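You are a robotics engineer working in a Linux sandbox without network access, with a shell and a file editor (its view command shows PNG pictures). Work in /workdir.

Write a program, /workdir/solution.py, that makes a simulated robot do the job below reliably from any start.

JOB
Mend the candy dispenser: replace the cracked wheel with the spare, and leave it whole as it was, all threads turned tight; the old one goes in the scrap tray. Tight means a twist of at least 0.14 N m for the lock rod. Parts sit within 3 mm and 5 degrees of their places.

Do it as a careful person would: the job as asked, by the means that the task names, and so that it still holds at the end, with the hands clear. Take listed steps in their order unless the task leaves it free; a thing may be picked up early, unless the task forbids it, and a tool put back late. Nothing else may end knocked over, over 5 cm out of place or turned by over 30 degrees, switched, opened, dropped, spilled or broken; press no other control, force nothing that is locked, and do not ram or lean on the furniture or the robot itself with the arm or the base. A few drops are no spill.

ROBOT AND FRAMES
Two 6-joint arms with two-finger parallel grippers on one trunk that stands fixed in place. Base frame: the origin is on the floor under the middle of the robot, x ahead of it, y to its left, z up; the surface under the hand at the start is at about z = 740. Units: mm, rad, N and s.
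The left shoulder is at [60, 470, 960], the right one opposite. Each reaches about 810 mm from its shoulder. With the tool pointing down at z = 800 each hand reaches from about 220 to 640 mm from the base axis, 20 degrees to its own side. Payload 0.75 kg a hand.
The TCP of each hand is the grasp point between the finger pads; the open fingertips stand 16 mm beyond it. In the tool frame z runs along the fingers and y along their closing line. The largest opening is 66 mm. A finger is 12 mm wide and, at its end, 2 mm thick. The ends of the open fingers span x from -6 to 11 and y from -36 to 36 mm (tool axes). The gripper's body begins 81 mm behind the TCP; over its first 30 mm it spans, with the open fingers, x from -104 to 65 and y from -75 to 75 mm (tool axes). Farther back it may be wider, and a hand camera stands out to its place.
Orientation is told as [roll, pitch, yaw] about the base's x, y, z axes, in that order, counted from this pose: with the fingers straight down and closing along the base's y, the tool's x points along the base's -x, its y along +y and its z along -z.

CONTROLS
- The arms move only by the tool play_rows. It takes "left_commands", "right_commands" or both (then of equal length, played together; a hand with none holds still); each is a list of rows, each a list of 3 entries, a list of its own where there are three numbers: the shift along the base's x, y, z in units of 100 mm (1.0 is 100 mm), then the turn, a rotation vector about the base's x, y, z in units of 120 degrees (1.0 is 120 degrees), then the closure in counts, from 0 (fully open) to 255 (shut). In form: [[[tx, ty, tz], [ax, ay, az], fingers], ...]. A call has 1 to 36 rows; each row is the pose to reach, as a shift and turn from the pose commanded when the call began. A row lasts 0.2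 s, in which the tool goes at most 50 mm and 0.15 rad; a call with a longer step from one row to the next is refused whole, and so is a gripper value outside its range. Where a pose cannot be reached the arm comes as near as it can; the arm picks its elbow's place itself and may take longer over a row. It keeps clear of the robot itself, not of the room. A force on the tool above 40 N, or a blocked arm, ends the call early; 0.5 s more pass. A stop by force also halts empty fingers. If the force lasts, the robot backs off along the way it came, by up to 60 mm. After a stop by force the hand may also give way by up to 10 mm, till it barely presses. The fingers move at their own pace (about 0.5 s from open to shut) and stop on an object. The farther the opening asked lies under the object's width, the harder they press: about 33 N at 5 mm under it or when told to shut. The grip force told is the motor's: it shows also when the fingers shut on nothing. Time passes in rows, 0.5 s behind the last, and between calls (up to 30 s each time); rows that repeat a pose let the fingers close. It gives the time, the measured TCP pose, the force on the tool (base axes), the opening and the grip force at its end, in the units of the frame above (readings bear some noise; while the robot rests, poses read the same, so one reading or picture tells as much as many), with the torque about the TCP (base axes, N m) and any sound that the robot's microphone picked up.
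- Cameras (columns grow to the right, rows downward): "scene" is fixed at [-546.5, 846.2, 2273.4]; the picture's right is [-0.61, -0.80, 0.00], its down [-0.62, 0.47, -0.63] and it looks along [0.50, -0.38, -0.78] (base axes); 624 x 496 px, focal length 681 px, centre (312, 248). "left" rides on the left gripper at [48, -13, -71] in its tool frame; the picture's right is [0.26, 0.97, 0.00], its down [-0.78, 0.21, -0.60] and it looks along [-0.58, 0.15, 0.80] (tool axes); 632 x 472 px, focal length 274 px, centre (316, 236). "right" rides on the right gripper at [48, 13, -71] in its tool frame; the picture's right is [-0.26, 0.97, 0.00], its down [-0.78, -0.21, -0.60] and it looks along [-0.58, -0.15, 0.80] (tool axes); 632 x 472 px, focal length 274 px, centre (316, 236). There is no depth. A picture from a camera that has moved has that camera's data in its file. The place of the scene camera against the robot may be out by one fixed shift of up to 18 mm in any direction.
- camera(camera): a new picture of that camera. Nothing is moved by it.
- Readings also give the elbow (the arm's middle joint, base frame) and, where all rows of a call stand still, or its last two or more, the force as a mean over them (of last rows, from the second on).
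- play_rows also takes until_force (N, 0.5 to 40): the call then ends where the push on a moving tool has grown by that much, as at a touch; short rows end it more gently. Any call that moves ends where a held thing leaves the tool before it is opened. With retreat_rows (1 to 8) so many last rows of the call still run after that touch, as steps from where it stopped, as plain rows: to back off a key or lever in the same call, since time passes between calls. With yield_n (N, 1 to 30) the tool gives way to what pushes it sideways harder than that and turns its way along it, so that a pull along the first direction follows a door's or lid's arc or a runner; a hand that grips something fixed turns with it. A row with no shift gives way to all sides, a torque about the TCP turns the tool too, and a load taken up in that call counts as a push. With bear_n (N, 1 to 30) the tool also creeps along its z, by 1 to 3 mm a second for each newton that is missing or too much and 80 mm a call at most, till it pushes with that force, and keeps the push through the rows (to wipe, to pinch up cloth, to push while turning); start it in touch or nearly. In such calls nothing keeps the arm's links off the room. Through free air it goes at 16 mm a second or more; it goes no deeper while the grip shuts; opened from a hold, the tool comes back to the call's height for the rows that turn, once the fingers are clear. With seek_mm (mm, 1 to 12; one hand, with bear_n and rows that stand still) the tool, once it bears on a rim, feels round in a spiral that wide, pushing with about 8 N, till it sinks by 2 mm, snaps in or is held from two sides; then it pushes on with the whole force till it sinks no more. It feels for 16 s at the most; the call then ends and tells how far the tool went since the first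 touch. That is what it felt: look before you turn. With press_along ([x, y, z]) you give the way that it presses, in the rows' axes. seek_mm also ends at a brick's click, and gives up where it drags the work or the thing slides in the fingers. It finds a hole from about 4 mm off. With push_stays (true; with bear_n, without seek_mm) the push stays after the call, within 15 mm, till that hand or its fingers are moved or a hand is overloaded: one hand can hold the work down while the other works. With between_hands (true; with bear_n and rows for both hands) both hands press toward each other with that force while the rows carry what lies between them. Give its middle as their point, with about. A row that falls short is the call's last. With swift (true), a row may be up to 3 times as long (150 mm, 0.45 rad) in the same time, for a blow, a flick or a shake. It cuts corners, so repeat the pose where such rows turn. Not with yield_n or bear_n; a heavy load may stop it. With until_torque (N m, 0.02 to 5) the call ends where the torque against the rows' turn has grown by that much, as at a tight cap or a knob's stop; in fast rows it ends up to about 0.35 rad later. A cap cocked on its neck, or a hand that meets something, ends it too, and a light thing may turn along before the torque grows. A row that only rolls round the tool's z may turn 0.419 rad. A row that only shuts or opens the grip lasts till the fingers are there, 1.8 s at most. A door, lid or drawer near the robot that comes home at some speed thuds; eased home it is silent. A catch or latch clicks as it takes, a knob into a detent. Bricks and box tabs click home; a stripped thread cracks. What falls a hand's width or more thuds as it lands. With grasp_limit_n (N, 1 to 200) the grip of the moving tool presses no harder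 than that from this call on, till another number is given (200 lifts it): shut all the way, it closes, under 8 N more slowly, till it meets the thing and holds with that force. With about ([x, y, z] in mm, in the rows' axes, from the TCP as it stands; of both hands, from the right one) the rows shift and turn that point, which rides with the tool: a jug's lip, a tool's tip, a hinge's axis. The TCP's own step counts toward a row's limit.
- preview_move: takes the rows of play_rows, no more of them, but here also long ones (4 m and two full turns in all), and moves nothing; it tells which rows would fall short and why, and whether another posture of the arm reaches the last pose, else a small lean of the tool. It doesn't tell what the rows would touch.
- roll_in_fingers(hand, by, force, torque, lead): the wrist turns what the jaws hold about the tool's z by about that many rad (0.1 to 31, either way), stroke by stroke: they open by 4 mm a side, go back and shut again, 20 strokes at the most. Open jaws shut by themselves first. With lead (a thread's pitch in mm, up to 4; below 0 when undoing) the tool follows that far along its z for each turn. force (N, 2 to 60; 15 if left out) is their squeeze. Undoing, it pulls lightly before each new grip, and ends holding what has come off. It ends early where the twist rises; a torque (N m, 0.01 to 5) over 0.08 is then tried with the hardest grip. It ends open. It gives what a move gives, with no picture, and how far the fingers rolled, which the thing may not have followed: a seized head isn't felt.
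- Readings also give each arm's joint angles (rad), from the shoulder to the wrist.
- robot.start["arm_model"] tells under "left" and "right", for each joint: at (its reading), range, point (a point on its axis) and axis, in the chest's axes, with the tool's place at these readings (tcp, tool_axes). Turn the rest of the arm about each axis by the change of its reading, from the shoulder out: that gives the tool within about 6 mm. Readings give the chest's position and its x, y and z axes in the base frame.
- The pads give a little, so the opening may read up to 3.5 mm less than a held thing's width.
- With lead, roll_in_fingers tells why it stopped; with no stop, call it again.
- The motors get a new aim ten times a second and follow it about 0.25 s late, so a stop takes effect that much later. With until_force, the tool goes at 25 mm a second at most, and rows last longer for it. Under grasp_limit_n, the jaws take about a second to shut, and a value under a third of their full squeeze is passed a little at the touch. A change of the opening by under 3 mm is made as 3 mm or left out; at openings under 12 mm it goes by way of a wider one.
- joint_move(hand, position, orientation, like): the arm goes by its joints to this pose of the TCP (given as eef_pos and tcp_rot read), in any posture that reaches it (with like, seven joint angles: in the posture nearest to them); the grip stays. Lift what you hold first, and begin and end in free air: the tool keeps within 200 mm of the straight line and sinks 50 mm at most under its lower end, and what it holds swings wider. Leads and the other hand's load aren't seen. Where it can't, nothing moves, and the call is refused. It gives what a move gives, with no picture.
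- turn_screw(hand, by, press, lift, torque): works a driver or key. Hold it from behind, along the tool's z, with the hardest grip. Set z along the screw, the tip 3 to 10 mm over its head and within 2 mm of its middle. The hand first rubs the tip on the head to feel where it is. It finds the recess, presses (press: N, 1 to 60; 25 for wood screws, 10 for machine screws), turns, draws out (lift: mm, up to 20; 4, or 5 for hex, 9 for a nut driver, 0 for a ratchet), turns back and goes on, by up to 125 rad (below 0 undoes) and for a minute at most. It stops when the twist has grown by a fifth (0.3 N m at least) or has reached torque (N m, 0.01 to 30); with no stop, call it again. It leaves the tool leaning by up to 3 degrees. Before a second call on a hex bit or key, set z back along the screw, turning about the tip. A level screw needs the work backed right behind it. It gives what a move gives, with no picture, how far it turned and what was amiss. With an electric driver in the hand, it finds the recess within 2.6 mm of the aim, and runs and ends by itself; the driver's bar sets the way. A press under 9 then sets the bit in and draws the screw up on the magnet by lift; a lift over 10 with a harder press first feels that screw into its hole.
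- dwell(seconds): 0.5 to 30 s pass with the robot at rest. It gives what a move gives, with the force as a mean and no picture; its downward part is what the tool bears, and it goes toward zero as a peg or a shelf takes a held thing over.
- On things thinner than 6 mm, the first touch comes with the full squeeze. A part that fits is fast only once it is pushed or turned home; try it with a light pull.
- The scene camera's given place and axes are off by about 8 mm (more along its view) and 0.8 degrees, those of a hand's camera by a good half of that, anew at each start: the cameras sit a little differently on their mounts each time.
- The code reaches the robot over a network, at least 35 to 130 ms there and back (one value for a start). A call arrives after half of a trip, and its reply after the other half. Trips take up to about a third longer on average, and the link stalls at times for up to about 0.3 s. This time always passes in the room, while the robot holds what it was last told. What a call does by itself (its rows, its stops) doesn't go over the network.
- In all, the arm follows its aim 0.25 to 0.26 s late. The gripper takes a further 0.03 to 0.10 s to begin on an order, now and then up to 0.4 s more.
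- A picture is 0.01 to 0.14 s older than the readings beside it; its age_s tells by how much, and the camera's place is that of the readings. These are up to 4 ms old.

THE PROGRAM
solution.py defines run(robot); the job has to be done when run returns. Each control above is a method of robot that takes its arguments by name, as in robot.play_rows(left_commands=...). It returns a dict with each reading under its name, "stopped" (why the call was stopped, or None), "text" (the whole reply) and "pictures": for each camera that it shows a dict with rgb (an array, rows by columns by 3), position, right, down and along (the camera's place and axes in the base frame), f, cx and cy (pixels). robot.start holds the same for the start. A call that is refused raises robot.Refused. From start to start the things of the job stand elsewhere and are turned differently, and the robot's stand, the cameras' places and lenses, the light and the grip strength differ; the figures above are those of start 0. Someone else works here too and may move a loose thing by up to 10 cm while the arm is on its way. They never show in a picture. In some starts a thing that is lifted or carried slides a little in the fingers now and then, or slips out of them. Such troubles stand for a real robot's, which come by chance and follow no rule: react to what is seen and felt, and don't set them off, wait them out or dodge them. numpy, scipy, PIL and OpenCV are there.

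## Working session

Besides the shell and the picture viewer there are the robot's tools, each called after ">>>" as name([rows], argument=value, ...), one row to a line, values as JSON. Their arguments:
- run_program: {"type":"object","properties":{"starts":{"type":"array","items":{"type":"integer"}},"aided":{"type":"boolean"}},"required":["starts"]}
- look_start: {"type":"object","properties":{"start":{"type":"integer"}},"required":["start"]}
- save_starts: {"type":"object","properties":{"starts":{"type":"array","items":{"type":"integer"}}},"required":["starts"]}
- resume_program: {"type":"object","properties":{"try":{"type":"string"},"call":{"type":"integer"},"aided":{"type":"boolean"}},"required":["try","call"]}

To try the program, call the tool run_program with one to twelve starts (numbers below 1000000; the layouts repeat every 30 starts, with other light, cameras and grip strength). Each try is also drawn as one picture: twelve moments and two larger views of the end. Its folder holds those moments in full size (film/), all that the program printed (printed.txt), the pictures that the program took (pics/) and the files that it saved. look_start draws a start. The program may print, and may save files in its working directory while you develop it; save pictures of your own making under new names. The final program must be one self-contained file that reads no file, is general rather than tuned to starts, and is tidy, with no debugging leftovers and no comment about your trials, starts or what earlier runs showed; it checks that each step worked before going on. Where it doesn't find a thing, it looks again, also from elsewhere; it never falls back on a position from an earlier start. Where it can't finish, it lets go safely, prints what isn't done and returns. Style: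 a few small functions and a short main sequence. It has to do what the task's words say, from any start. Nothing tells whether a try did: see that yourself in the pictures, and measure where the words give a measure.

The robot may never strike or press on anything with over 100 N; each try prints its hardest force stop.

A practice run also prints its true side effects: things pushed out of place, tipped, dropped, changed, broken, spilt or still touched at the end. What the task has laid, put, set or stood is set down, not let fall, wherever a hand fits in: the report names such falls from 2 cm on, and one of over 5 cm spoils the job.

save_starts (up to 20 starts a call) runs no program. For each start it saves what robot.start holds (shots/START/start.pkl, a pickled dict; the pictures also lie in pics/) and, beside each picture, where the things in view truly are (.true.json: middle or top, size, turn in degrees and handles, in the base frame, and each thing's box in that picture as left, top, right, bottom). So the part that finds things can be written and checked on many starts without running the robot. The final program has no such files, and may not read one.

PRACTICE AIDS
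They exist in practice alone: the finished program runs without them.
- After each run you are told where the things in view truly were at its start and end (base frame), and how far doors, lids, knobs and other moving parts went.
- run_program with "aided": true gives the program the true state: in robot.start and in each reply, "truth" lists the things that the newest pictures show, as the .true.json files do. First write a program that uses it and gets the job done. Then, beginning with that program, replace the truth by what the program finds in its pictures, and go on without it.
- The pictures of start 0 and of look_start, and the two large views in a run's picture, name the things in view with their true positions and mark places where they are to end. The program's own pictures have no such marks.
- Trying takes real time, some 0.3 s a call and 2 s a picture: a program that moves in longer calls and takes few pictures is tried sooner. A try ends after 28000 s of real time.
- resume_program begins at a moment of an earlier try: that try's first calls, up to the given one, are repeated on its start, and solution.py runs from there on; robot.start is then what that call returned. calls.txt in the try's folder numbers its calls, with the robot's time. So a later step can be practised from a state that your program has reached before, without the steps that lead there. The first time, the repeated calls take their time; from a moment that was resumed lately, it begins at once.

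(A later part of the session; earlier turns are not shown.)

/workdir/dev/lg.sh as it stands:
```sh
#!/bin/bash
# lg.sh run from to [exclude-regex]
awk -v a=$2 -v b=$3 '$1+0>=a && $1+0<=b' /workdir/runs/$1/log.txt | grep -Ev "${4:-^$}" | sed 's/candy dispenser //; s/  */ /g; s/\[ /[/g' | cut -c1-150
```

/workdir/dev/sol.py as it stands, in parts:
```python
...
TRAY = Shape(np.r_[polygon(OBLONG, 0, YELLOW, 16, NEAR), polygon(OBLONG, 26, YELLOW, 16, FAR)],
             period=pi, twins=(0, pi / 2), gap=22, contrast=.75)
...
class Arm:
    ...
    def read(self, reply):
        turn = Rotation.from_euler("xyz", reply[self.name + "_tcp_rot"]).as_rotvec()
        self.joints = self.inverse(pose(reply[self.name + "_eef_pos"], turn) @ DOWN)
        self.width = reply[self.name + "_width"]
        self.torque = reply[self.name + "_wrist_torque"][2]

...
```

View /workdir/m.png

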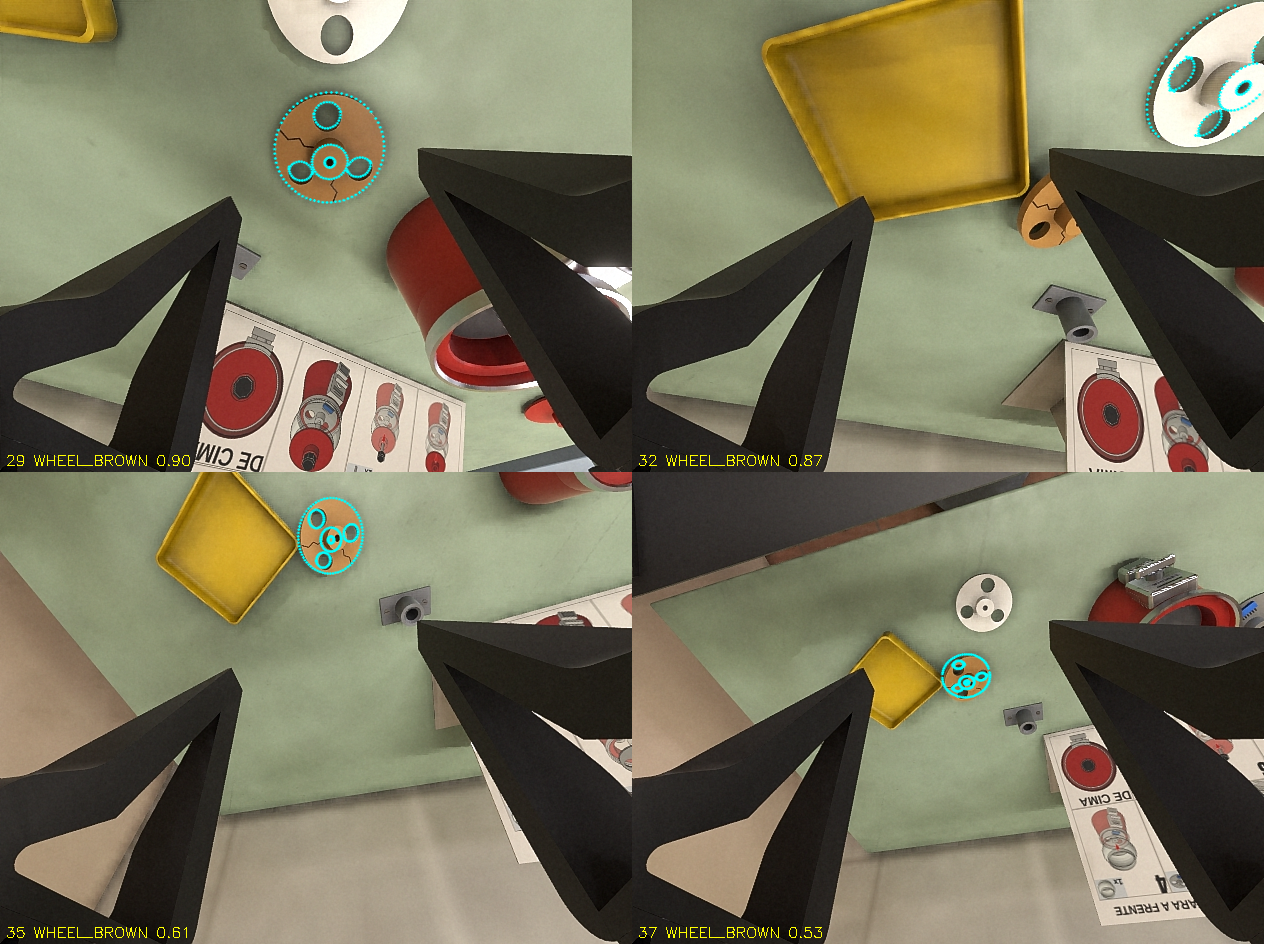

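```bash
cd /workdir; dev/lg.sh 049_start42 0 171 | grep -E 'TRAY \(0.(6[5-9]|[7-9])|TRAY \(1|scrap|survey' | cut -c1-150; dev/lg.sh 049_start42 20 26 | grep -E "PIC|TRAY"
```

```text
 2 2.8 survey (lid spare wheel scrap tray) 
 4 5.6 fit TRAY (1.00 [489.7 -104.9 741.6][0.1 -1.1]y62.9) d [4.7 5.1 1.6] c0.81
 4 5.6 fit TRAY (0.94 [476.5 -108.9 739.6][0.6 -0. ]y152.7) d [-8.5 1.1 -0.4] c0.83
 4 5.6 fit TRAY (0.91 [482.6 -97.1 740.2][0.5 -0.2]y-27.2) d [-2.4 12.9 0.2] c0.78
 5 10.3 TRUE scrap tray [473. -121. 753. -114. 0.]
 6 10.3 fit TRAY (1.00 [475.3 -127.2 738.4][0.7 0.4]y63.0) d [-4.7 -2.2 -1.6] c1.00
 6 10.3 fit TRAY (1.00 [475.3 -127.2 738.4][0.7 0.4]y63.0) d [-4.7 -2.2 -1.6] c1.00
 8 14.3 fit TRAY (0.88 [472.7 -133.5 740.6][2. -0.9]y62.9) d [-2.3 6.5 0.6] c1.00
 8 14.3 fit TRAY (0.89 [472.7 -133.6 740.6][2. -0.9]y62.9) d [-2.3 6.4 0.6] c1.00
 10 19.6 fit TRAY (0.95 [485.5 -125.5 734.5][0.5 -0.1]y65.1) d [0.5 -0.5 -5.5] c1.00
 10 19.6 fit TRAY (0.74 [465.6 -128.4 742.1][0.1 -0.4]y155.1) d [-19.4 -3.4 2.1] c0.93
 10 19.6 fit TRAY (0.95 [485.5 -125.5 734.6][0.5 -0.1]y65.2) d [0.5 -0.5 -5.4] c1.00
 18 37.4 fit TRAY (0.87 [445.3 -114.3 739.8][0. -0.5]y62.1) d [-9.7 0.7 -0.2] c0.70
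 18 37.4 fit TRAY (0.87 [441.5 -101.1 739.5][0.1 -0.6]y152.1) d [-13.5 13.9 -0.5] c0.72
 18 37.4 fit TRAY (0.87 [445.3 -114.2 739.8][0. -0.5]y62.1) d [-9.7 0.8 -0.2] c0.70
 18 37.4 fit TRAY (0.66 [712.7 307.1 737.5][0.1 0. ]y8.8) d [-12.3 -2.9 -2.5] c0.49
 20 41.2 fit TRAY (0.98 [475.2 -117.1 741.4][0. -0.2]y65.5) d [5.2 -2.1 1.4] c0.72
 20 41.2 fit TRAY (0.90 [480.3 -130.7 740.3][0. 0.1]y155.7) d [10.3 -15.7 0.3] c0.61
 20 41.2 fit TRAY (0.98 [475.2 -117.1 741.4][0. -0.2]y65.5) d [5.2 -2.1 1.4] c0.72
 20 41.2 fit TRAY (0.87 [177.3 323.5 739.5][0. -0.1]y90.1) d [-12.7 -26.5 -0.5] c0.43
 22 45.2 fit TRAY (0.70 [623.4 476.1 739.5][0.9 0.3]y-12.8) d [-6.6 16.1 -0.5] c0.77
 24 49.0 fit TRAY (0.82 [175.8 555.2 739.6][0. 0.1]y-89.9) d [5.8 -14.8 -0.4] c0.44
 24 49.0 fit TRAY (0.81 [165.8 565. 739.9][-0. 0.]y0.1) d [-4.2 -5. -0.1] c0.41
 24 49.0 fit TRAY (0.81 [165.8 565. 739.9][-0. -0.]y0.1) d [-4.2 -5. -0.1] c0.41
 26 54.0 survey -> (scrap tray lid spare wheel)
142 281.5 scrap cracked wheel 
142 281.5 locate left scrap tray 
148 291.7 survey (scrap tray) 
151 299.8 fit TRAY (1.00 [483.2 -126. 739.7][0.5 1.6]y65.1) d [8.2 4. -0.3] c0.93
151 299.8 fit TRAY (1.00 [473.2 -122.1 747.7][-1.8 -3. ]y155.5) d [-1.8 7.9 7.7] c0.99
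151 299.8 fit TRAY (1.00 [473.2 -122. 747.6][-1.7 -3. ]y-24.5) d [-1.8 8. 7.6] c0.99
153 303.1 fit TRAY (1.00 [483.2 -125.9 740.8][-0.5 -1.2]y65.1) d [-6.8 -0.9 0.8] c1.00
153 303.1 fit TRAY (1.00 [483.2 -125.9 740.8][-0.5 -1.2]y65.1) d [-6.8 -0.9 0.8] c1.00
155 306.5 fit TRAY (0.91 [482.6 -127.5 742. ][1.6 -0.6]y64.4) d [-7.4 2.5 2. ] c1.00
155 306.5 fit TRAY (0.66 [498.4 -123.2 740.6][-0.3 -0.4]y154.3) d [8.4 6.8 0.6] c0.93
155 306.5 fit TRAY (0.91 [482.6 -127.5 742. ][1.6 -0.7]y64.4) d [-7.4 2.5 2. ] c0.99
157 310.1 fit TRAY (0.95 [486.1 -126.7 739.4][0.9 -0.9]y65.0) d [-3.9 -1.7 -0.6] c0.99
157 310.1 fit TRAY (0.97 [486.1 -126.7 739.5][1. -1.1]y65.1) d [-3.9 -1.7 -0.5] c0.99
159 313.3 fit TRAY (1.00 [487.6 -126.7 737.9][-0.2 0.2]y64.9) d [12.6 3.3 -2.1] c0.59
159 313.3 fit TRAY (0.84 [494.3 -135.1 740.2][-0. -0.]y154.8) d [19.3 -5.1 0.2] c0.60
159 313.3 fit TRAY (1.00 [487.5 -126.7 737.9][-0.2 0.2]y64.9) d [12.5 3.3 -2.1] c0.59
166 326.4 fit TRAY (0.92 [472.1 -128.2 735.5][1.7 -0.3]y64.7) d [-7.9 -3.2 -4.5] c0.91
166 326.4 fit TRAY (0.75 [464.8 -112. 739.5][0.1 0.3]y155.1) d [-15.2 13. -0.5] c0.81
166 326.4 fit TRAY (0.92 [472.1 -128.2 735.5][1.7 -0.3]y64.7) d [-7.9 -3.2 -4.5] c0.91
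168 329.8 fit TRAY (0.98 [475.3 -123.4 739.3][0.1 -0.1]y65.3) d [10.3 -8.4 -0.7] c0.52
168 329.8 fit TRAY (0.82 [479.8 -136.1 740.5][0. 0.2]y155.6) d [14.8 -21.1 0.5] c0.40
168 329.8 fit TRAY (0.98 [475.3 -123.4 739.3][0.1 -0.1]y65.3) d [10.3 -8.4 -0.7] c0.52
168 329.8 fit TRAY (0.67 [719.1 371.5 739.5][-0.1 -0.1]y9.3) d [-20.9 11.5 -0.5] c0.44
168 329.8 fit TRAY (0.68 [741.8 359.9 739.1][1.2 0.5]y114.8) d [1.8 -0.1 -0.9] c0.36
 File "solution.py", line 1023, in scrap
 20 41.2 PIC 8 left [315.7 22.4 1069.1][-0.1 0.1]y-0.0 err [-0.3 -0.2 -0.1 1.1 -0. ] 1.7
 20 41.2 fit TRAY (0.98 [475.2 -117.1 741.4][0. -0.2]y65.5) d [5.2 -2.1 1.4] c0.72
 20 41.2 fit TRAY (0.90 [480.3 -130.7 740.3][0. 0.1]y155.7) d [10.3 -15.7 0.3] c0.61
 20 41.2 fit TRAY (0.98 [475.2 -117.1 741.4][0. -0.2]y65.5) d [5.2 -2.1 1.4] c0.72
 20 41.2 fit TRAY (0.50 [733.6 392.5 739.8][0.9 1. ]y55.4) d [3.6 22.5 -0.2] c0.66
 20 41.2 fit TRAY (0.53 [720.7 389.9 739.1][1.2 0.9]y146.2) d [-9.3 19.9 -0.9] c0.55
 20 41.2 fit TRAY (0.50 [733.2 391.8 739.6][1.1 1.1]y58.1) d [3.2 21.8 -0.4] c0.63
 20 41.2 fit TRAY (0.87 [177.3 323.5 739.5][0. -0.1]y90.1) d [-12.7 -26.5 -0.5] c0.43
 20 41.2 fit TRAY (0.59 [167.3 350. 740.1][0. -0.]y180.0) d [-22.7 0. 0.1] c0.42
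 20 41.2 fit TRAY (0.55 [177.3 350. 740. ][0. -0.]y90.0) d [-12.7 0. 0. ] c0.41
 22 45.2 PIC 9 left [229.9 160.2 1070.6][0.2 0.1]y-0.3 err [-0.3 -0.2 -0.4 0.7 -3.6] 1.8
 22 45.2 fit TRAY (0.70 [623.4 476.1 739.5][0.9 0.3]y-12.8) d [-6.6 16.1 -0.5] c0.77
 22 45.2 fit TRAY (0.61 [632.2 483.1 740.6][0.4 0.5]y77.9) d [2.2 23.1 0.6] c0.63
 22 45.2 fit TRAY (0.59 [632.6 482.8 740.6][0.3 0.6]y77.5) d [2.6 22.8 0.6] c0.64
 24 49.0 PIC 10 left [319.8 321. 1069.4][0. -0.2]y0.1 err [-0.3 -0.2 -0.4 0.7 -3.6] 1.8
 24 49.0 fit TRAY (0.82 [175.8 555.2 739.6][0. 0.1]y-89.9) d [5.8 -14.8 -0.4] c0.44
 24 49.0 fit TRAY (0.81 [165.8 565. 739.9][-0. 0.]y0.1) d [-4.2 -5. -0.1] c0.41
 24 49.0 fit TRAY (0.81 [165.8 565. 739.9][-0. -0.]y0.1) d [-4.2 -5. -0.1] c0.41
 26 54.0 PIC 11 left [231.3 469.7 1069.2][0.1 -0.4]y-0.1 err [-0.3 -0.1 -0.8 0.2 -3.7] 1.8
 26 54.0 fit TRAY (0.55 [173.9 505.1 740.1][0. -0.]y-90.0) d [13.9 -9.9 0.1] c0.38
 26 54.0 fit TRAY (0.59 [163.9 495. 740.1][0. -0.]y0.1) d [3.9 -20. 0.1] c0.34
 26 54.0 fit TRAY (0.59 [163.9 494.9 740.1][0. 0.]y0.1) d [3.9 -20.1 0.1] c0.34
```

```bash
cd /workdir; for r in runs/03[5-9]_* runs/04[0-9]_*; do [ -f $r/log.txt ] && awk -v r=${r#runs/} '/ (pick) /{part=$5} /STOPPED.*left the tool/{row=$7; printf "\n%s %s row %s: ", r, part, row; n=1; next} n&&/TRUE/{s=$0; sub(/.*TRUE/,"",s); sub(/candy dispenser/,"",s); gsub(/  +/," ",s); printf "%s", s; next} {n=0}' $r/log.txt; done | cut -c1-150
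```

```text
039_start10 cracked row 6:  cracked wheel [417. 193. 821. -94. 0.]
039_start15 lid row 6:  lid [ 413. 331. 754. -107. 0.] lock rod [ 412. 330. 826. -112. 1.]
039_start16 globe row 8:  globe [497. 544. 782. -92. 0.]
039_start4 cracked row 14:  cracked wheel [458. -82. 751. -19. 0.]
039_start8 brush row 8:  brush disc [442. 122. 843. -40. 0.]
041_start0 spare row 13:  spare [426. -23. 755. 79. 157.]
041_start25 cracked row 7:  cracked wheel [309. 251. 821. -14. 0.]
042_start0 globe row 12:  globe [345. 438. 790. 19. 171.] lid [356. 407. 754. 32. 0.] lock rod [355. 411. 790. 18. 6.]
044_start31 cracked row 10:  cracked wheel [ 330. 111. 751. -109. 0.]
044_start31 cracked row 7:  cracked wheel [ 322. 108. 751. -100. 0.]
044_start31 cracked row 7:  cracked wheel [323. 107. 751. -90. 0.]
044_start38 brush row 6: 
044_start43 brush row 6:  brush disc [338. 174. 843. -98. 0.]
046_start31 globe row 7:  brush disc [488. 152. 843. -78. 0.] globe [651. 413. 783. 10. 180.]
047_start38 globe row 7:  globe [379. 467. 787. -33. 6.]
049_start33 globe row 15:  globe [ 469. 336. 782. -144. 0.]
049_start37 brush row 7:  brush disc [ 502. 338. 749. -118. 0.]
049_start48 globe row 7:  globe [355. 459. 787. -43. 6.] lock rod [425. 533. 790. -31. 0.]
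049_start50 lid row 5: 
049_start53 cracked row 14:  cracked wheel [ 409. -131. 764. -155. 20.] scrap tray [ 391. -260. 753. -58. 0.]
```

```bash
cd /workdir
for r in 041_start0 046_start31 049_start50 049_start33; do n=$(grep -m1 'STOPPED.*left the tool' runs/$r/log.txt | awk '{print $1}'); echo == $r; dev/lg.sh $r $((n-2)) $((n+1)) 'fit|DRIFT|TROUBLE|recover' | cut -c1-130; done; grep 'TRUE.*lid' runs/049_start50/log.txt | awk '$1>280 && $1<296'
```

```text
== 041_start0
205 487.1 TRUE spare [315. -20. 762. 39. 13.]
206 489.0 TRUE spare [310. -26. 771. 39. 14.]
206 489.0 go 4 [309.9 -35.2 789.3][15. 28.1]y61.4 miss [-4.6 -5.2 -10.3] F15
206 489.0 set_down right [680. -80. 740.][0. 0.]y-110.0 
207 492.9 STOPPED stopped in row 13 (right hand): the held thing left the tool; the commanded pose is now the measured one
207 492.9 TRUE spare [426. -23. 755. 79. 157.]
208 494.4 jaws 41.3 41.4 [557.1 -32.5 807.8][28. 26.2]y41.9 F1
== 046_start31
109 253.9 go 6 [509.6 188.7 922.9][0.5 -0.3]y-22.6 miss [0.1 1.1 -0.1] F6
110 255.6 TRUE globe [489. 154. 876. -78. 0.]
110 255.6 jaws 0 2.1 [509.6 187.9 922.6][0.6 -0.4]y-22.6 F2
110 255.6 set_down left [340. 400. 740.][0. 0.]y-0.0 
111 258.2 STOPPED stopped in row 7 (left hand): the held thing left the tool; the commanded pose is now the measured one
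111 258.2 TRUE brush disc [488. 152. 843. -78. 0.]
111 258.2 TRUE globe [651. 413. 783. 10. 180.]
112 260.1 TRUE globe [651. 413. 782. 10. 180.]
112 260.1 jaws 23.2 23.1 [509.7 187.4 972.4][0.5 -0.6]y-22.9 F4
== 049_start50
286 598.1 TRUE lid [328. 616. 811. -22. 0.]
286 598.1 TRUE lock rod [328. 617. 792. -25. 0.]
286 598.1 go 5 [323. 624.4 829.8][-0.5 -0. ]y15.3 miss [-0.4 -0.5 -1. ] F10
287 600.1 TRUE lid [328. 616. 831. -22. 0.]
287 600.1 TRUE lock rod [328. 617. 812. -25. 0.]
287 600.1 go 5 [323.1 625. 849.8][-0.6 0.1]y15.2 miss [-0.3 0.1 -2.1] F11
287 600.1 fetch -> [428. 203.3 912. ][0. 0.]y-0.5
287 600.1 line_up left [428. 203.3 912. ][0. 0.]y-0.5 
287 600.1 glance left dispenser 
288 602.4 STOPPED stopped in row 5 (left hand): the held thing left the tool; the commanded pose is now the measured one
288 602.4 SOUND thud
288 602.4 TRUE lid [327. 619. 754. -30. 0.]
288 602.4 TRUE lock rod [328. 620. 790. -52. 1.]
289 604.2 TRUE lock rod [328. 619. 790. -52. 0.]
289 604.2 jaws 56.7 56.6 [321.1 624.3 940.2][-0.4 0.1]y15.3 F2
== 049_start33
118 230.1 go 6 [316. 124.5 923.7][-0.2 -0. ]y-67.5 miss [0. -0.3 0.1] F7
119 231.4 TRUE globe [267. 107. 876. -145. 0.]
119 231.4 jaws 0 2.2 [315.8 124.6 923.4][-0.2 -0.2]y-67.3 F2
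119 231.4 set_down left [320. 420. 740.][0. 0.]y30.0 
120 235.6 STOPPED stopped in row 15 (left hand): the held thing left the tool; the commanded pose is now the measured one
120 235.6 TRUE globe [469. 336. 782. -144. 0.]
121 237.2 jaws 23.2 23.0 [383.2 320.6 972.5][-0.1 -0.1]y-50.7 F3
283  592.0     TRUE candy dispenser lid [329. 617. 754. -22.   0.]
284  594.0     TRUE candy dispenser lid [328. 617. 768. -22.   0.]
285  596.1     TRUE candy dispenser lid [328. 616. 790. -22.   0.]
286  598.1     TRUE candy dispenser lid [328. 616. 811. -22.   0.]
287  600.1     TRUE candy dispenser lid [328. 616. 831. -22.   0.]
288  602.4     TRUE candy dispenser lid [327. 619. 754. -30.   0.]
```

```bash
cd /workdir; cat dev/off.py | head -40; python3 - <<'E'
import re,glob,numpy as np
good=[];bad=[]
for r in sorted(glob.glob('runs/04[2-9]_*')):
    try: L=open(r+'/log.txt').read().splitlines()
    except: continue
    t=[l for l in L if 'TRUE scrap tray' in l]
    if not t: continue
    T=np.array(re.findall(r'-?\d+\.?\d*',t[0][t[0].find('['):])[:2],float)
    best=None
    for l in L+['PIC']:
        if 'PIC' in l:
            if best: good.append(best)
            best=None
        m=re.search(r'fit TRAY \((\S+) \[\s*(\S+)\s+(\S+).* c(\S+)',l)
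        if m and float(m[4])>.75:
            s=float(m[1]); d=np.hypot(float(m[2])-T[0],float(m[3])-T[1])
            if d<45: best=max(best or 0,s)
            elif s>.6: bad.append((s,float(m[4]),r[5:]))
print(len(good),np.percentile(good,[0,1,3,5,10,25,50]));print(sorted(bad)[-8:])
E
```

```text
# offline helpers: load the real program from src and old experiment pictures
import sys,glob,pickle,types,numpy as np,cv2
from v0 import draw,save,truth
np.set_printoptions(precision=2,suppress=True,linewidth=170)
S=types.ModuleType('sol'); sys.modules['sol']=S
src=''.join(open(f).read() for f in sorted(glob.glob('/workdir/src/[a-z]_*.py')))
open('/workdir/dev/sol.py','w').write(src); exec(compile(src,'/workdir/dev/sol.py','exec'),S.__dict__)
from sol import *
def old(f):
    d=pickle.load(open(f+'.pkl','rb')); (n,p),=d['r']['pictures'].items(); pic=Picture(p); tool,mount=pickle.load(open(f+'.T','rb')); pic.given=tool@mount; pic.tool=tool; pic.raw=p['rgb']
    for h in finger_hulls(d['last'][n+'_width']): pic.hide(moved(inv(mount),h))
    pic.truth={t['name'].split()[-1]:t for t in d['r'].get('truth',[]) if 'centre' in t}; return pic
def overlay(pic,items,k=2,crop=None):
    im=cv2.resize(np.uint8(getattr(pic,'raw',pic.rgb)),None,fx=k,fy=k,interpolation=cv2.INTER_CUBIC)
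    for (sh,W),col in zip(items,[(0,255,255),(255,0,255),(255,255,0),(0,0,255)]*5):
        T=inv(pic.camera)@W; u=pic.project(moved(T,sh.in_sight(inv(T)[:3,3])['at'])); draw(im,u[pic.shows(u)],col,k)
    if crop:
        sh,W=items[0]; u=(pic.project(moved(inv(pic.camera)@W,sh.edges['at'])).mean(0)*k).astype(int); u=np.clip(u,0,[im.shape[1],im.shape[0]])+crop; im=cv2.copyMakeBorder(im,crop,crop,crop,crop,0); im=im[u[1]-crop:u[1]+crop,u[0]-crop:u[0]+crop]
    return im
def fmt(W): return f'{W[:3,3]} {np.degrees(W[:2,2]).round(1)} y{np.degrees(yaw_of(W)):.1f}'
def bundle(pics,Ws,model,th,free,spread,iters=4):
    th=dict(th); spread=np.array(spread,float); W0=list(Ws)
    for it in range(iters):
        H=np.eye(len(free))*1e-1; g=np.zeros(len(free)); R=[]; reach=4 if it<2 else 2
        for i,p in enumerate(pics):
            sh=model(th); s,Ws[i]=fit_from(p,sh,W0[i],spread,np.zeros(6),(5,4,reach)); T=inv(p.camera)@Ws[i]; eye=inv(T)[:3,3]; e=sh.in_sight(eye)
            u=p.project(moved(T,e['at'])); t=p.project(moved(T,e['at']+.05*e['along']))-u; n=t[:,::-1]*(1,-1)/norm(t,axis=1)[:,None]
            r,w=p.edges_near(u,n,e['tint'],reach); w=w*p.shows(u)/(1+(r/(reach/3))**2); R.append(r[w>0])
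            A=np.array([((p.project(moved(T@pose(x[:3],x[3:]),e['at']))-u)*n).sum(1)/1e-4 for x in 1e-4*np.eye(6)]).T
            B=np.array([((p.project(moved(T,model({**th,k:th[k]+1e-6}).in_sight(eye)['at']))-u)*n).sum(1)/1e-6 for k in free]).T
            Ai=inv((A.T*w)@A+np.diag(spread**-2)); BA=(B.T*w)@A; H+=(B.T*w)@B-BA@Ai@BA.T; g+=B.T@(w*r)
        for k,d in zip(free,np.linalg.solve(H,g)): th[k]+=d
    print({k:f'{th[k]:.2f}+-{s*.4:.2f}' for k,s in zip(free,np.sqrt(np.diag(inv(H))))},'med',np.median(np.abs(np.concatenate(R))).round(2))
    return th
def new(run,n):
    run=glob.glob(f'/workdir/runs/{run}')[0]; d=pickle.load(open(f'{run}/p{n:03d}.pk','rb')); rgb=cv2.imread(f'{run}/p{n:03d}.png')[...,::-1].copy(); C=d['camera']
    p=Picture(dict(rgb=rgb,f=d['f'],cx=d['c'][0]+.5,cy=d['c'][1]+.5,position=C[:3,3],right=C[:3,0],down=C[:3,1],along=C[:3,2])); p.raw=rgb; p.d=d; p.tool=d['tool']
    for h in finger_hulls(d['width']): p.hide(moved(inv(d['mount']),h))
    return p
def fits(run):
272 [0.64   0.66   0.6939 0.75   0.83   0.91   1.    ]
[(0.75, 0.87, '049_start52'), (0.83, 0.92, '049_start50'), (0.86, 0.79, '049_start50'), (0.86, 0.93, '049_start52'), (0.88, 0.93, '049_start52'), (0.92, 0.85, '049_start53'), (1.0, 0.89, '049_start53'), (1.0, 0.89, '049_start53')]
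```

```bash
cd /workdir; wc -l src/*.py; cat src/a_*.py src/b_*.py
```

```text
   79 src/a_head.py
  227 src/b_vision.py
   36 src/c_shapes.py
  219 src/d_arm.py
   96 src/e_parts.py
  208 src/f_bench.py
  432 src/g_steps.py
 1297 total
"""Mend the candy dispenser: swap its cracked wheel for the spare and close it up again.

The left hand undoes the lock rod and sets the lid (with the rod standing in it), the globe and
the brush disc aside. The cracked wheel goes to the scrap tray, the spare onto the post, the
other parts go back as they were, and the rod is turned tight. Parts are found by fitting their
edges to the pictures of the hand cameras. Lengths are in mm, angles in rad, poses are 4x4.
"""
from contextlib import suppress
from dataclasses import dataclass
from itertools import product
from math import pi, radians
from operator import itemgetter

import cv2
import numpy as np
from numpy.linalg import inv, norm
from scipy import ndimage
from scipy.optimize import least_squares
from scipy.spatial.transform import Rotation

TABLE = 740.0


class Trouble(Exception):
    """A step did not work out."""


# ---------------------------------------------------------------- geometry

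def pose(position=(0, 0, 0), turn=(0, 0, 0)):
    """A pose, or a stack of poses, from positions and rotation vectors."""
    position, turn = np.broadcast_arrays(position, turn)
    result = np.tile(np.eye(4), (turn.size // 3, 1, 1))
    result[:, :3, :3] = Rotation.from_rotvec(turn.reshape(-1, 3).astype(float)).as_matrix()
    result[:, :3, 3] = position.reshape(-1, 3)
    return result.reshape(turn.shape[:-1] + (4, 4))


def up(height):
    return pose(np.multiply.outer(height, (0, 0, 1)))


def spin(angle):
    return pose(turn=np.multiply.outer(angle, (0, 0, 1)))


def pitch(angle):
    return pose(turn=np.multiply.outer(angle, (0, 1, 0)))


def turn_of(frame):
    return Rotation.from_matrix(frame[:3, :3]).as_rotvec()


def yaw_of(frame):
    return np.arctan2(frame[1, 0], frame[0, 0])


def tilt_of(frame):
    return np.arccos(np.clip(frame[2, 2], -1, 1))


def level(frame):
    return pose(frame[:3, 3]) @ spin(yaw_of(frame))


def apart(first, second):
    """The level distance between two poses."""
    return norm(first[..., :2, 3] - second[..., :2, 3], axis=-1)


def moved(frame, points):
    """Rows of points, taken through a pose or a stack of poses."""
    return np.asarray(points) @ np.swapaxes(frame[..., :3, :3], -1, -2) + frame[..., None, :3, 3]


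DOWN = pitch(pi)


# ---------------------------------------------------------------- seeing

EDGE = np.dtype([("at", float, 3), ("along", float, 3), ("tint", float, 3),
                 ("side", float), ("rounding", float)])
NEAR, FAR = 1, -1
WELL_SEEN, FAIRLY_SEEN, DIMLY_SEEN = .68, .6, .53      # the share of its edges that a thing shows

# How the colour on the inner side of an edge tends to differ from that on its outer side.
PLAIN, BRIGHT, WHITE, GREY, GLASS = np.array([[0, 0, 0], [0, 1, 0], [0, 0, 1], [1, -2, 1], [-2, 0, 0]])
RED, BROWN, YELLOW, BLUE = np.array([[1, -1, 0], [.7, -1.4, 0], [1, 0, -1], [-1, 0, 1]])


def ring(radius, height, tint, count, side=0, middle=(0, 0), rounding=0):
    """Points on a level circle; with a side, only its near or far half shows as an edge."""
    angle = np.arange(count) * 2 * pi / count
    edges = np.zeros(count, EDGE)
    edges["at"] = radius * np.c_[np.cos(angle), np.sin(angle), 0 * angle] + (*middle, height)
    edges["along"] = np.c_[-np.sin(angle), np.cos(angle), 0 * angle]
    edges["tint"], edges["side"], edges["rounding"] = tint, side, rounding
    return edges


def line(start, end, tint, count, side=0):
    span = np.subtract(end, start)
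    edges = np.zeros(count, EDGE)
    edges["at"] = start + np.outer(np.linspace(.12, .88, count), span)
    edges["along"], edges["tint"], edges["side"] = span / norm(span), tint, side
    return edges


def polygon(corners, height, tint, count, side=0):
    corners = [(*corner, height) for corner in corners]
    return np.concatenate([line(start, end, tint, count, side)
                           for start, end in zip(corners, corners[1:] + corners[:1])])


def around(radius, *degrees):
    return [(radius * np.cos(angle), radius * np.sin(angle)) for angle in np.radians(degrees)]


def outward(edges):
    return np.cross(edges["along"], (0, 0, 1))


def sample(image, pixels):
    rows = np.clip(pixels, -9, 9999).reshape(-1, pixels.shape[-2], 2).astype(np.float32)
    values = np.concatenate([cv2.remap(image, rows[first:first + 30000], None, cv2.INTER_LINEAR)
                             for first in range(0, len(rows), 30000)])
    return values.reshape(pixels.shape[:-1] + image.shape[2:])


class Picture:
    """A picture, with a mask of where it is clear of the fingers and of what they hold."""

    def __init__(self, data, arm=None):
        self.rgb = cv2.GaussianBlur(np.float32(data["rgb"]), (0, 0), .8)
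        self.focal, self.centre = data["f"], np.array([data["cx"], data["cy"]]) - .5
        axes = np.transpose([data["right"], data["down"], data["along"]])
        self.given = pose(data["position"], turn_of(axes))
        self.clear = np.zeros(self.rgb.shape[:2], np.float32)
        self.clear[4:-4, 4:-4] = 1
        self.arm, self.joints = arm, arm.joints if arm else None

    @property
    def camera(self):
        return self.arm.true_pose(self.joints) @ self.arm.mount if self.arm else self.given

    def project(self, points):
        return points[..., :2] / np.maximum(points[..., 2:], 1) * self.focal + self.centre

    def shows(self, pixels):
        return sample(self.clear, pixels) > .5

    def hide(self, points):
        hull = cv2.convexHull(self.project(points).clip(-5000, 5000).astype(np.int32))
        cv2.fillConvexPoly(self.clear, hull, 0)
        cv2.polylines(self.clear, [hull], True, 0, 7)

    def contrast(self, seen, edges, gap):
        """From -1 to 1 for each pose: whether the colours differ across the edges as they should."""
        inner, outer = (self.project(moved(seen, edges["at"] + shift * outward(edges)))
                        for shift in (-gap, gap))
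        change = ((sample(self.rgb, inner) - sample(self.rgb, outer)) * edges["tint"]).sum(-1)
        shown = self.shows(inner) & self.shows(outer)
        return (np.tanh(change / 25) * shown).sum(-1) / np.maximum(shown.sum(-1), .6 * len(edges))

    def edges_near(self, pixels, normals, tint, reach):
        """How far along each normal the likeliest edge lies, and how much it counts."""
        steps = np.arange(-reach - .5, reach + .6, .5)
        probes = pixels[:, None] + steps[:, None] * normals[:, None]
        change = (sample(self.rgb, probes + .8 * normals[:, None])
                  - sample(self.rgb, probes - .8 * normals[:, None]))
        any_change = norm(change, axis=-1) * np.where(tint.any(1), .15, .6)[:, None]
        strength = np.maximum((change * tint[:, None]).sum(-1), any_change)
        before, here, after = strength[:, :-2], strength[:, 1:-1], strength[:, 2:]
        score = here * (here >= before) * (here > after) * np.exp(-.5 * (steps[1:-1] / reach) ** 2)
        best = np.arange(len(pixels)), score.argmax(1)
        fraction = (before - after)[best] / np.minimum((before - 2 * here + after)[best], -1e-6)
        return (steps[1:-1][best[1]] + .25 * np.clip(fraction, -1, 1),
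                np.minimum(here[best] / 15, 1) * (score[best] > 3))


@dataclass
class Shape:
    """A thing's edges about the middle of its foot; the outline is what it is searched by."""
    outline: np.ndarray
    details: tuple = ()
    solids: tuple = ()          # upright cylinders (radius, foot, top) that hide edges
    period: float = 0           # the turn after which it looks the same; 0 if it is round
    twins: tuple = (0,)         # the turns by which it is easily mistaken
    gap: float = 4              # how far in and out of the outline the search compares colours
    contrast: float = .55       # what it has to find there at the least
    share: float = WELL_SEEN    # and how many of its edges

    @property
    def edges(self):
        return np.concatenate([self.outline, *self.details])

    @property
    def middle(self):
        return self.outline["at"][:, 2].mean()

    def nudge(self, change):
        """A shift and a turn about the outline's middle, as a pose."""
        return pose(change[..., :3] + (0, 0, self.middle), change[..., 3:]) @ up(-self.middle)

    def in_sight(self, eye):
        """The edges that show from a point; on a rounded wall, where the view grazes it."""
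        edges = self.edges
        out, rounding = outward(edges), edges["rounding"][:, None]
        core = edges["at"] - rounding * out
        across, above = ((eye - core) * out).sum(1, keepdims=True), (eye - core)[:, 2:]
        graze = np.arctan2(above, across) - np.arccos(
            np.minimum(rounding / np.hypot(across, above), 1))
        edges["at"] = core + rounding * (np.cos(graze) * out + np.sin(graze) * (0, 0, 1))
        keep = (edges["side"] * across[:, 0] >= 0) & (np.abs(graze * rounding)[:, 0] < 20)
        at, ray = edges["at"], eye - edges["at"]
        for radius, foot, top in self.solids:
            enter, leave = np.sort([(foot - at[:, 2]) / ray[:, 2], (top - at[:, 2]) / ray[:, 2]], 0)
            nearest = -(at * ray)[:, :2].sum(1) / ((ray * ray)[:, :2].sum(1) + 1e-9)
            passes = at + np.clip(nearest, np.maximum(enter, 0), leave)[:, None] * ray
            keep &= (leave < .003) | (norm(passes[:, :2], axis=1) > radius + 1)
        return edges[keep]


def fit_from(picture, shape, guess, spread, change, reaches):
    """Draw a shape onto the picture's edges; gives the share of them that it meets, and its pose."""
    start = inv(picture.camera) @ guess
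    for reach in reaches:
        seen = start @ shape.nudge(change)
        edges = shape.in_sight(inv(seen)[:3, 3])
        edges = edges[picture.shows(picture.project(moved(seen, edges["at"])))]
        if len(edges) < .2 * len(shape.edges):
            return 0.0, guess
        pixels = picture.project(moved(seen, edges["at"]))
        tangents = picture.project(moved(seen, edges["at"] + .05 * edges["along"])) - pixels
        normals = tangents[:, ::-1] * (1, -1) / (norm(tangents, axis=1)[:, None] + 1e-12)
        offsets, weights = picture.edges_near(pixels, normals, edges["tint"], reach)
        shifted = picture.project(moved(start @ shape.nudge(change + 1e-4 * np.eye(6)), edges["at"]))
        slopes = ((shifted - pixels) * normals).sum(-1) / 1e-4
        step = np.zeros(6)
        for _ in range(5):
            trusted = slopes * weights / ((reach / 2) ** 2 + 4 * (offsets - step @ slopes) ** 2)
            step = np.linalg.solve(trusted @ slopes.T + np.diag(spread ** -2),
                                   trusted @ offsets - change / spread ** 2)
        change += step
    share = np.mean((np.abs(offsets - step @ slopes) < 1) & (weights > 0))
    return share, guess @ shape.nudge(change)


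def fit(picture, shape, guess, shift, lift, tilt, reaches=(10, 7, 5, 3, 2, 2)):
    """The best of several fits that start round a guess, which may be off by about so much."""
    spread = np.array([shift, shift, lift, tilt, tilt, .2 if shape.period else 1e-4])
    best = 0.0, guess
    for change in np.r_[np.zeros((1, 6)), np.random.default_rng(0).normal(0, .6, (15, 6))] * spread:
        best = max(best, fit_from(picture, shape, guess, spread, change, reaches), key=itemgetter(0))
        if best[0] > .88:
            break
    return best


def best_fit(picture, shape, guesses, *leeway):
    return max((fit(picture, shape, guess, *leeway) for guess in guesses), key=itemgetter(0))


def candidates(picture, shape, near, span):
    """The likeliest poses of a shape within a span of a pose, at the same height."""
    steps = np.arange(-span, span + 1, 5)
    grid = pose(np.stack(np.meshgrid(steps, steps, 0), -1)[:, :, 0]) @ near
    seen, score = inv(picture.camera) @ grid, np.zeros(grid.shape[:2])
    in_view = picture.shows(picture.project(moved(seen, shape.outline["at"][::24]))).any(-1)
    if in_view.any():
        score[in_view] = picture.contrast(seen[in_view], shape.outline[::5], shape.gap)
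    score = ndimage.gaussian_filter(score, shape.gap / 6)
    peaks = (score == ndimage.maximum_filter(score, 7)) & (score > .15)
    return grid[peaks][np.argsort(-score[peaks])[:3]]


def best_turn(picture, shape, guess):
    turned = guess @ spin(np.linspace(-.5, .5, 61) * shape.period)
    return turned[picture.contrast(inv(picture.camera) @ turned, shape.edges, shape.gap / 2).argmax()]


def bare_table(picture, points):
    """Where a picture has, with a margin, the hue that most of these points on the table show."""
    rgb = cv2.blur(picture.rgb, (5, 5)) + 1
    hue = np.log(rgb[..., ::2] / rgb[..., 1:2])
    pixels = picture.project(moved(inv(picture.camera), points))
    usual = np.median(sample(hue, pixels)[picture.shows(pixels)], 0)
    bare = (rgb[..., 1] > 60) & (norm((hue - usual) / (.06, .08), axis=-1) < 1)
    other = ndimage.binary_opening(picture.clear > bare, iterations=2)
    return picture.clear * (ndimage.distance_transform_edt(~other) > 6)


def finger_edges(width):
    corners = np.array([[[15.6, 16.9, -18.3], [8.2, 2.1, 17.3]], [[7.1, 0, 17.1], [-2.1, 0, 17.1]],
                        [[-.2, -.4, 20.6], [-22.6, 5.7, -42.6]]]) + (0, width / 2, 0)
    return np.concatenate([line(*(ends * (1, side, 1))[::side], -BRIGHT, count)
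                           for side in (1, -1) for ends, count in zip(corners, (25, 10, 25))])


def finger_hulls(width):
    hull = np.array([[-2, 0, 17.5], [8.5, 0, 17.5], [8.5, 2.5, 17.5], [19, 25, -36], [20, 5, -36],
                     [24.5, 28, -44], [27, 29, -55], [24, 7, -66], [-28, 25, -66], [-28, 7.5, -60]])
    return [(hull + (0, width / 2, 0)) * (1, side, 1) for side in (1, -1)]
```

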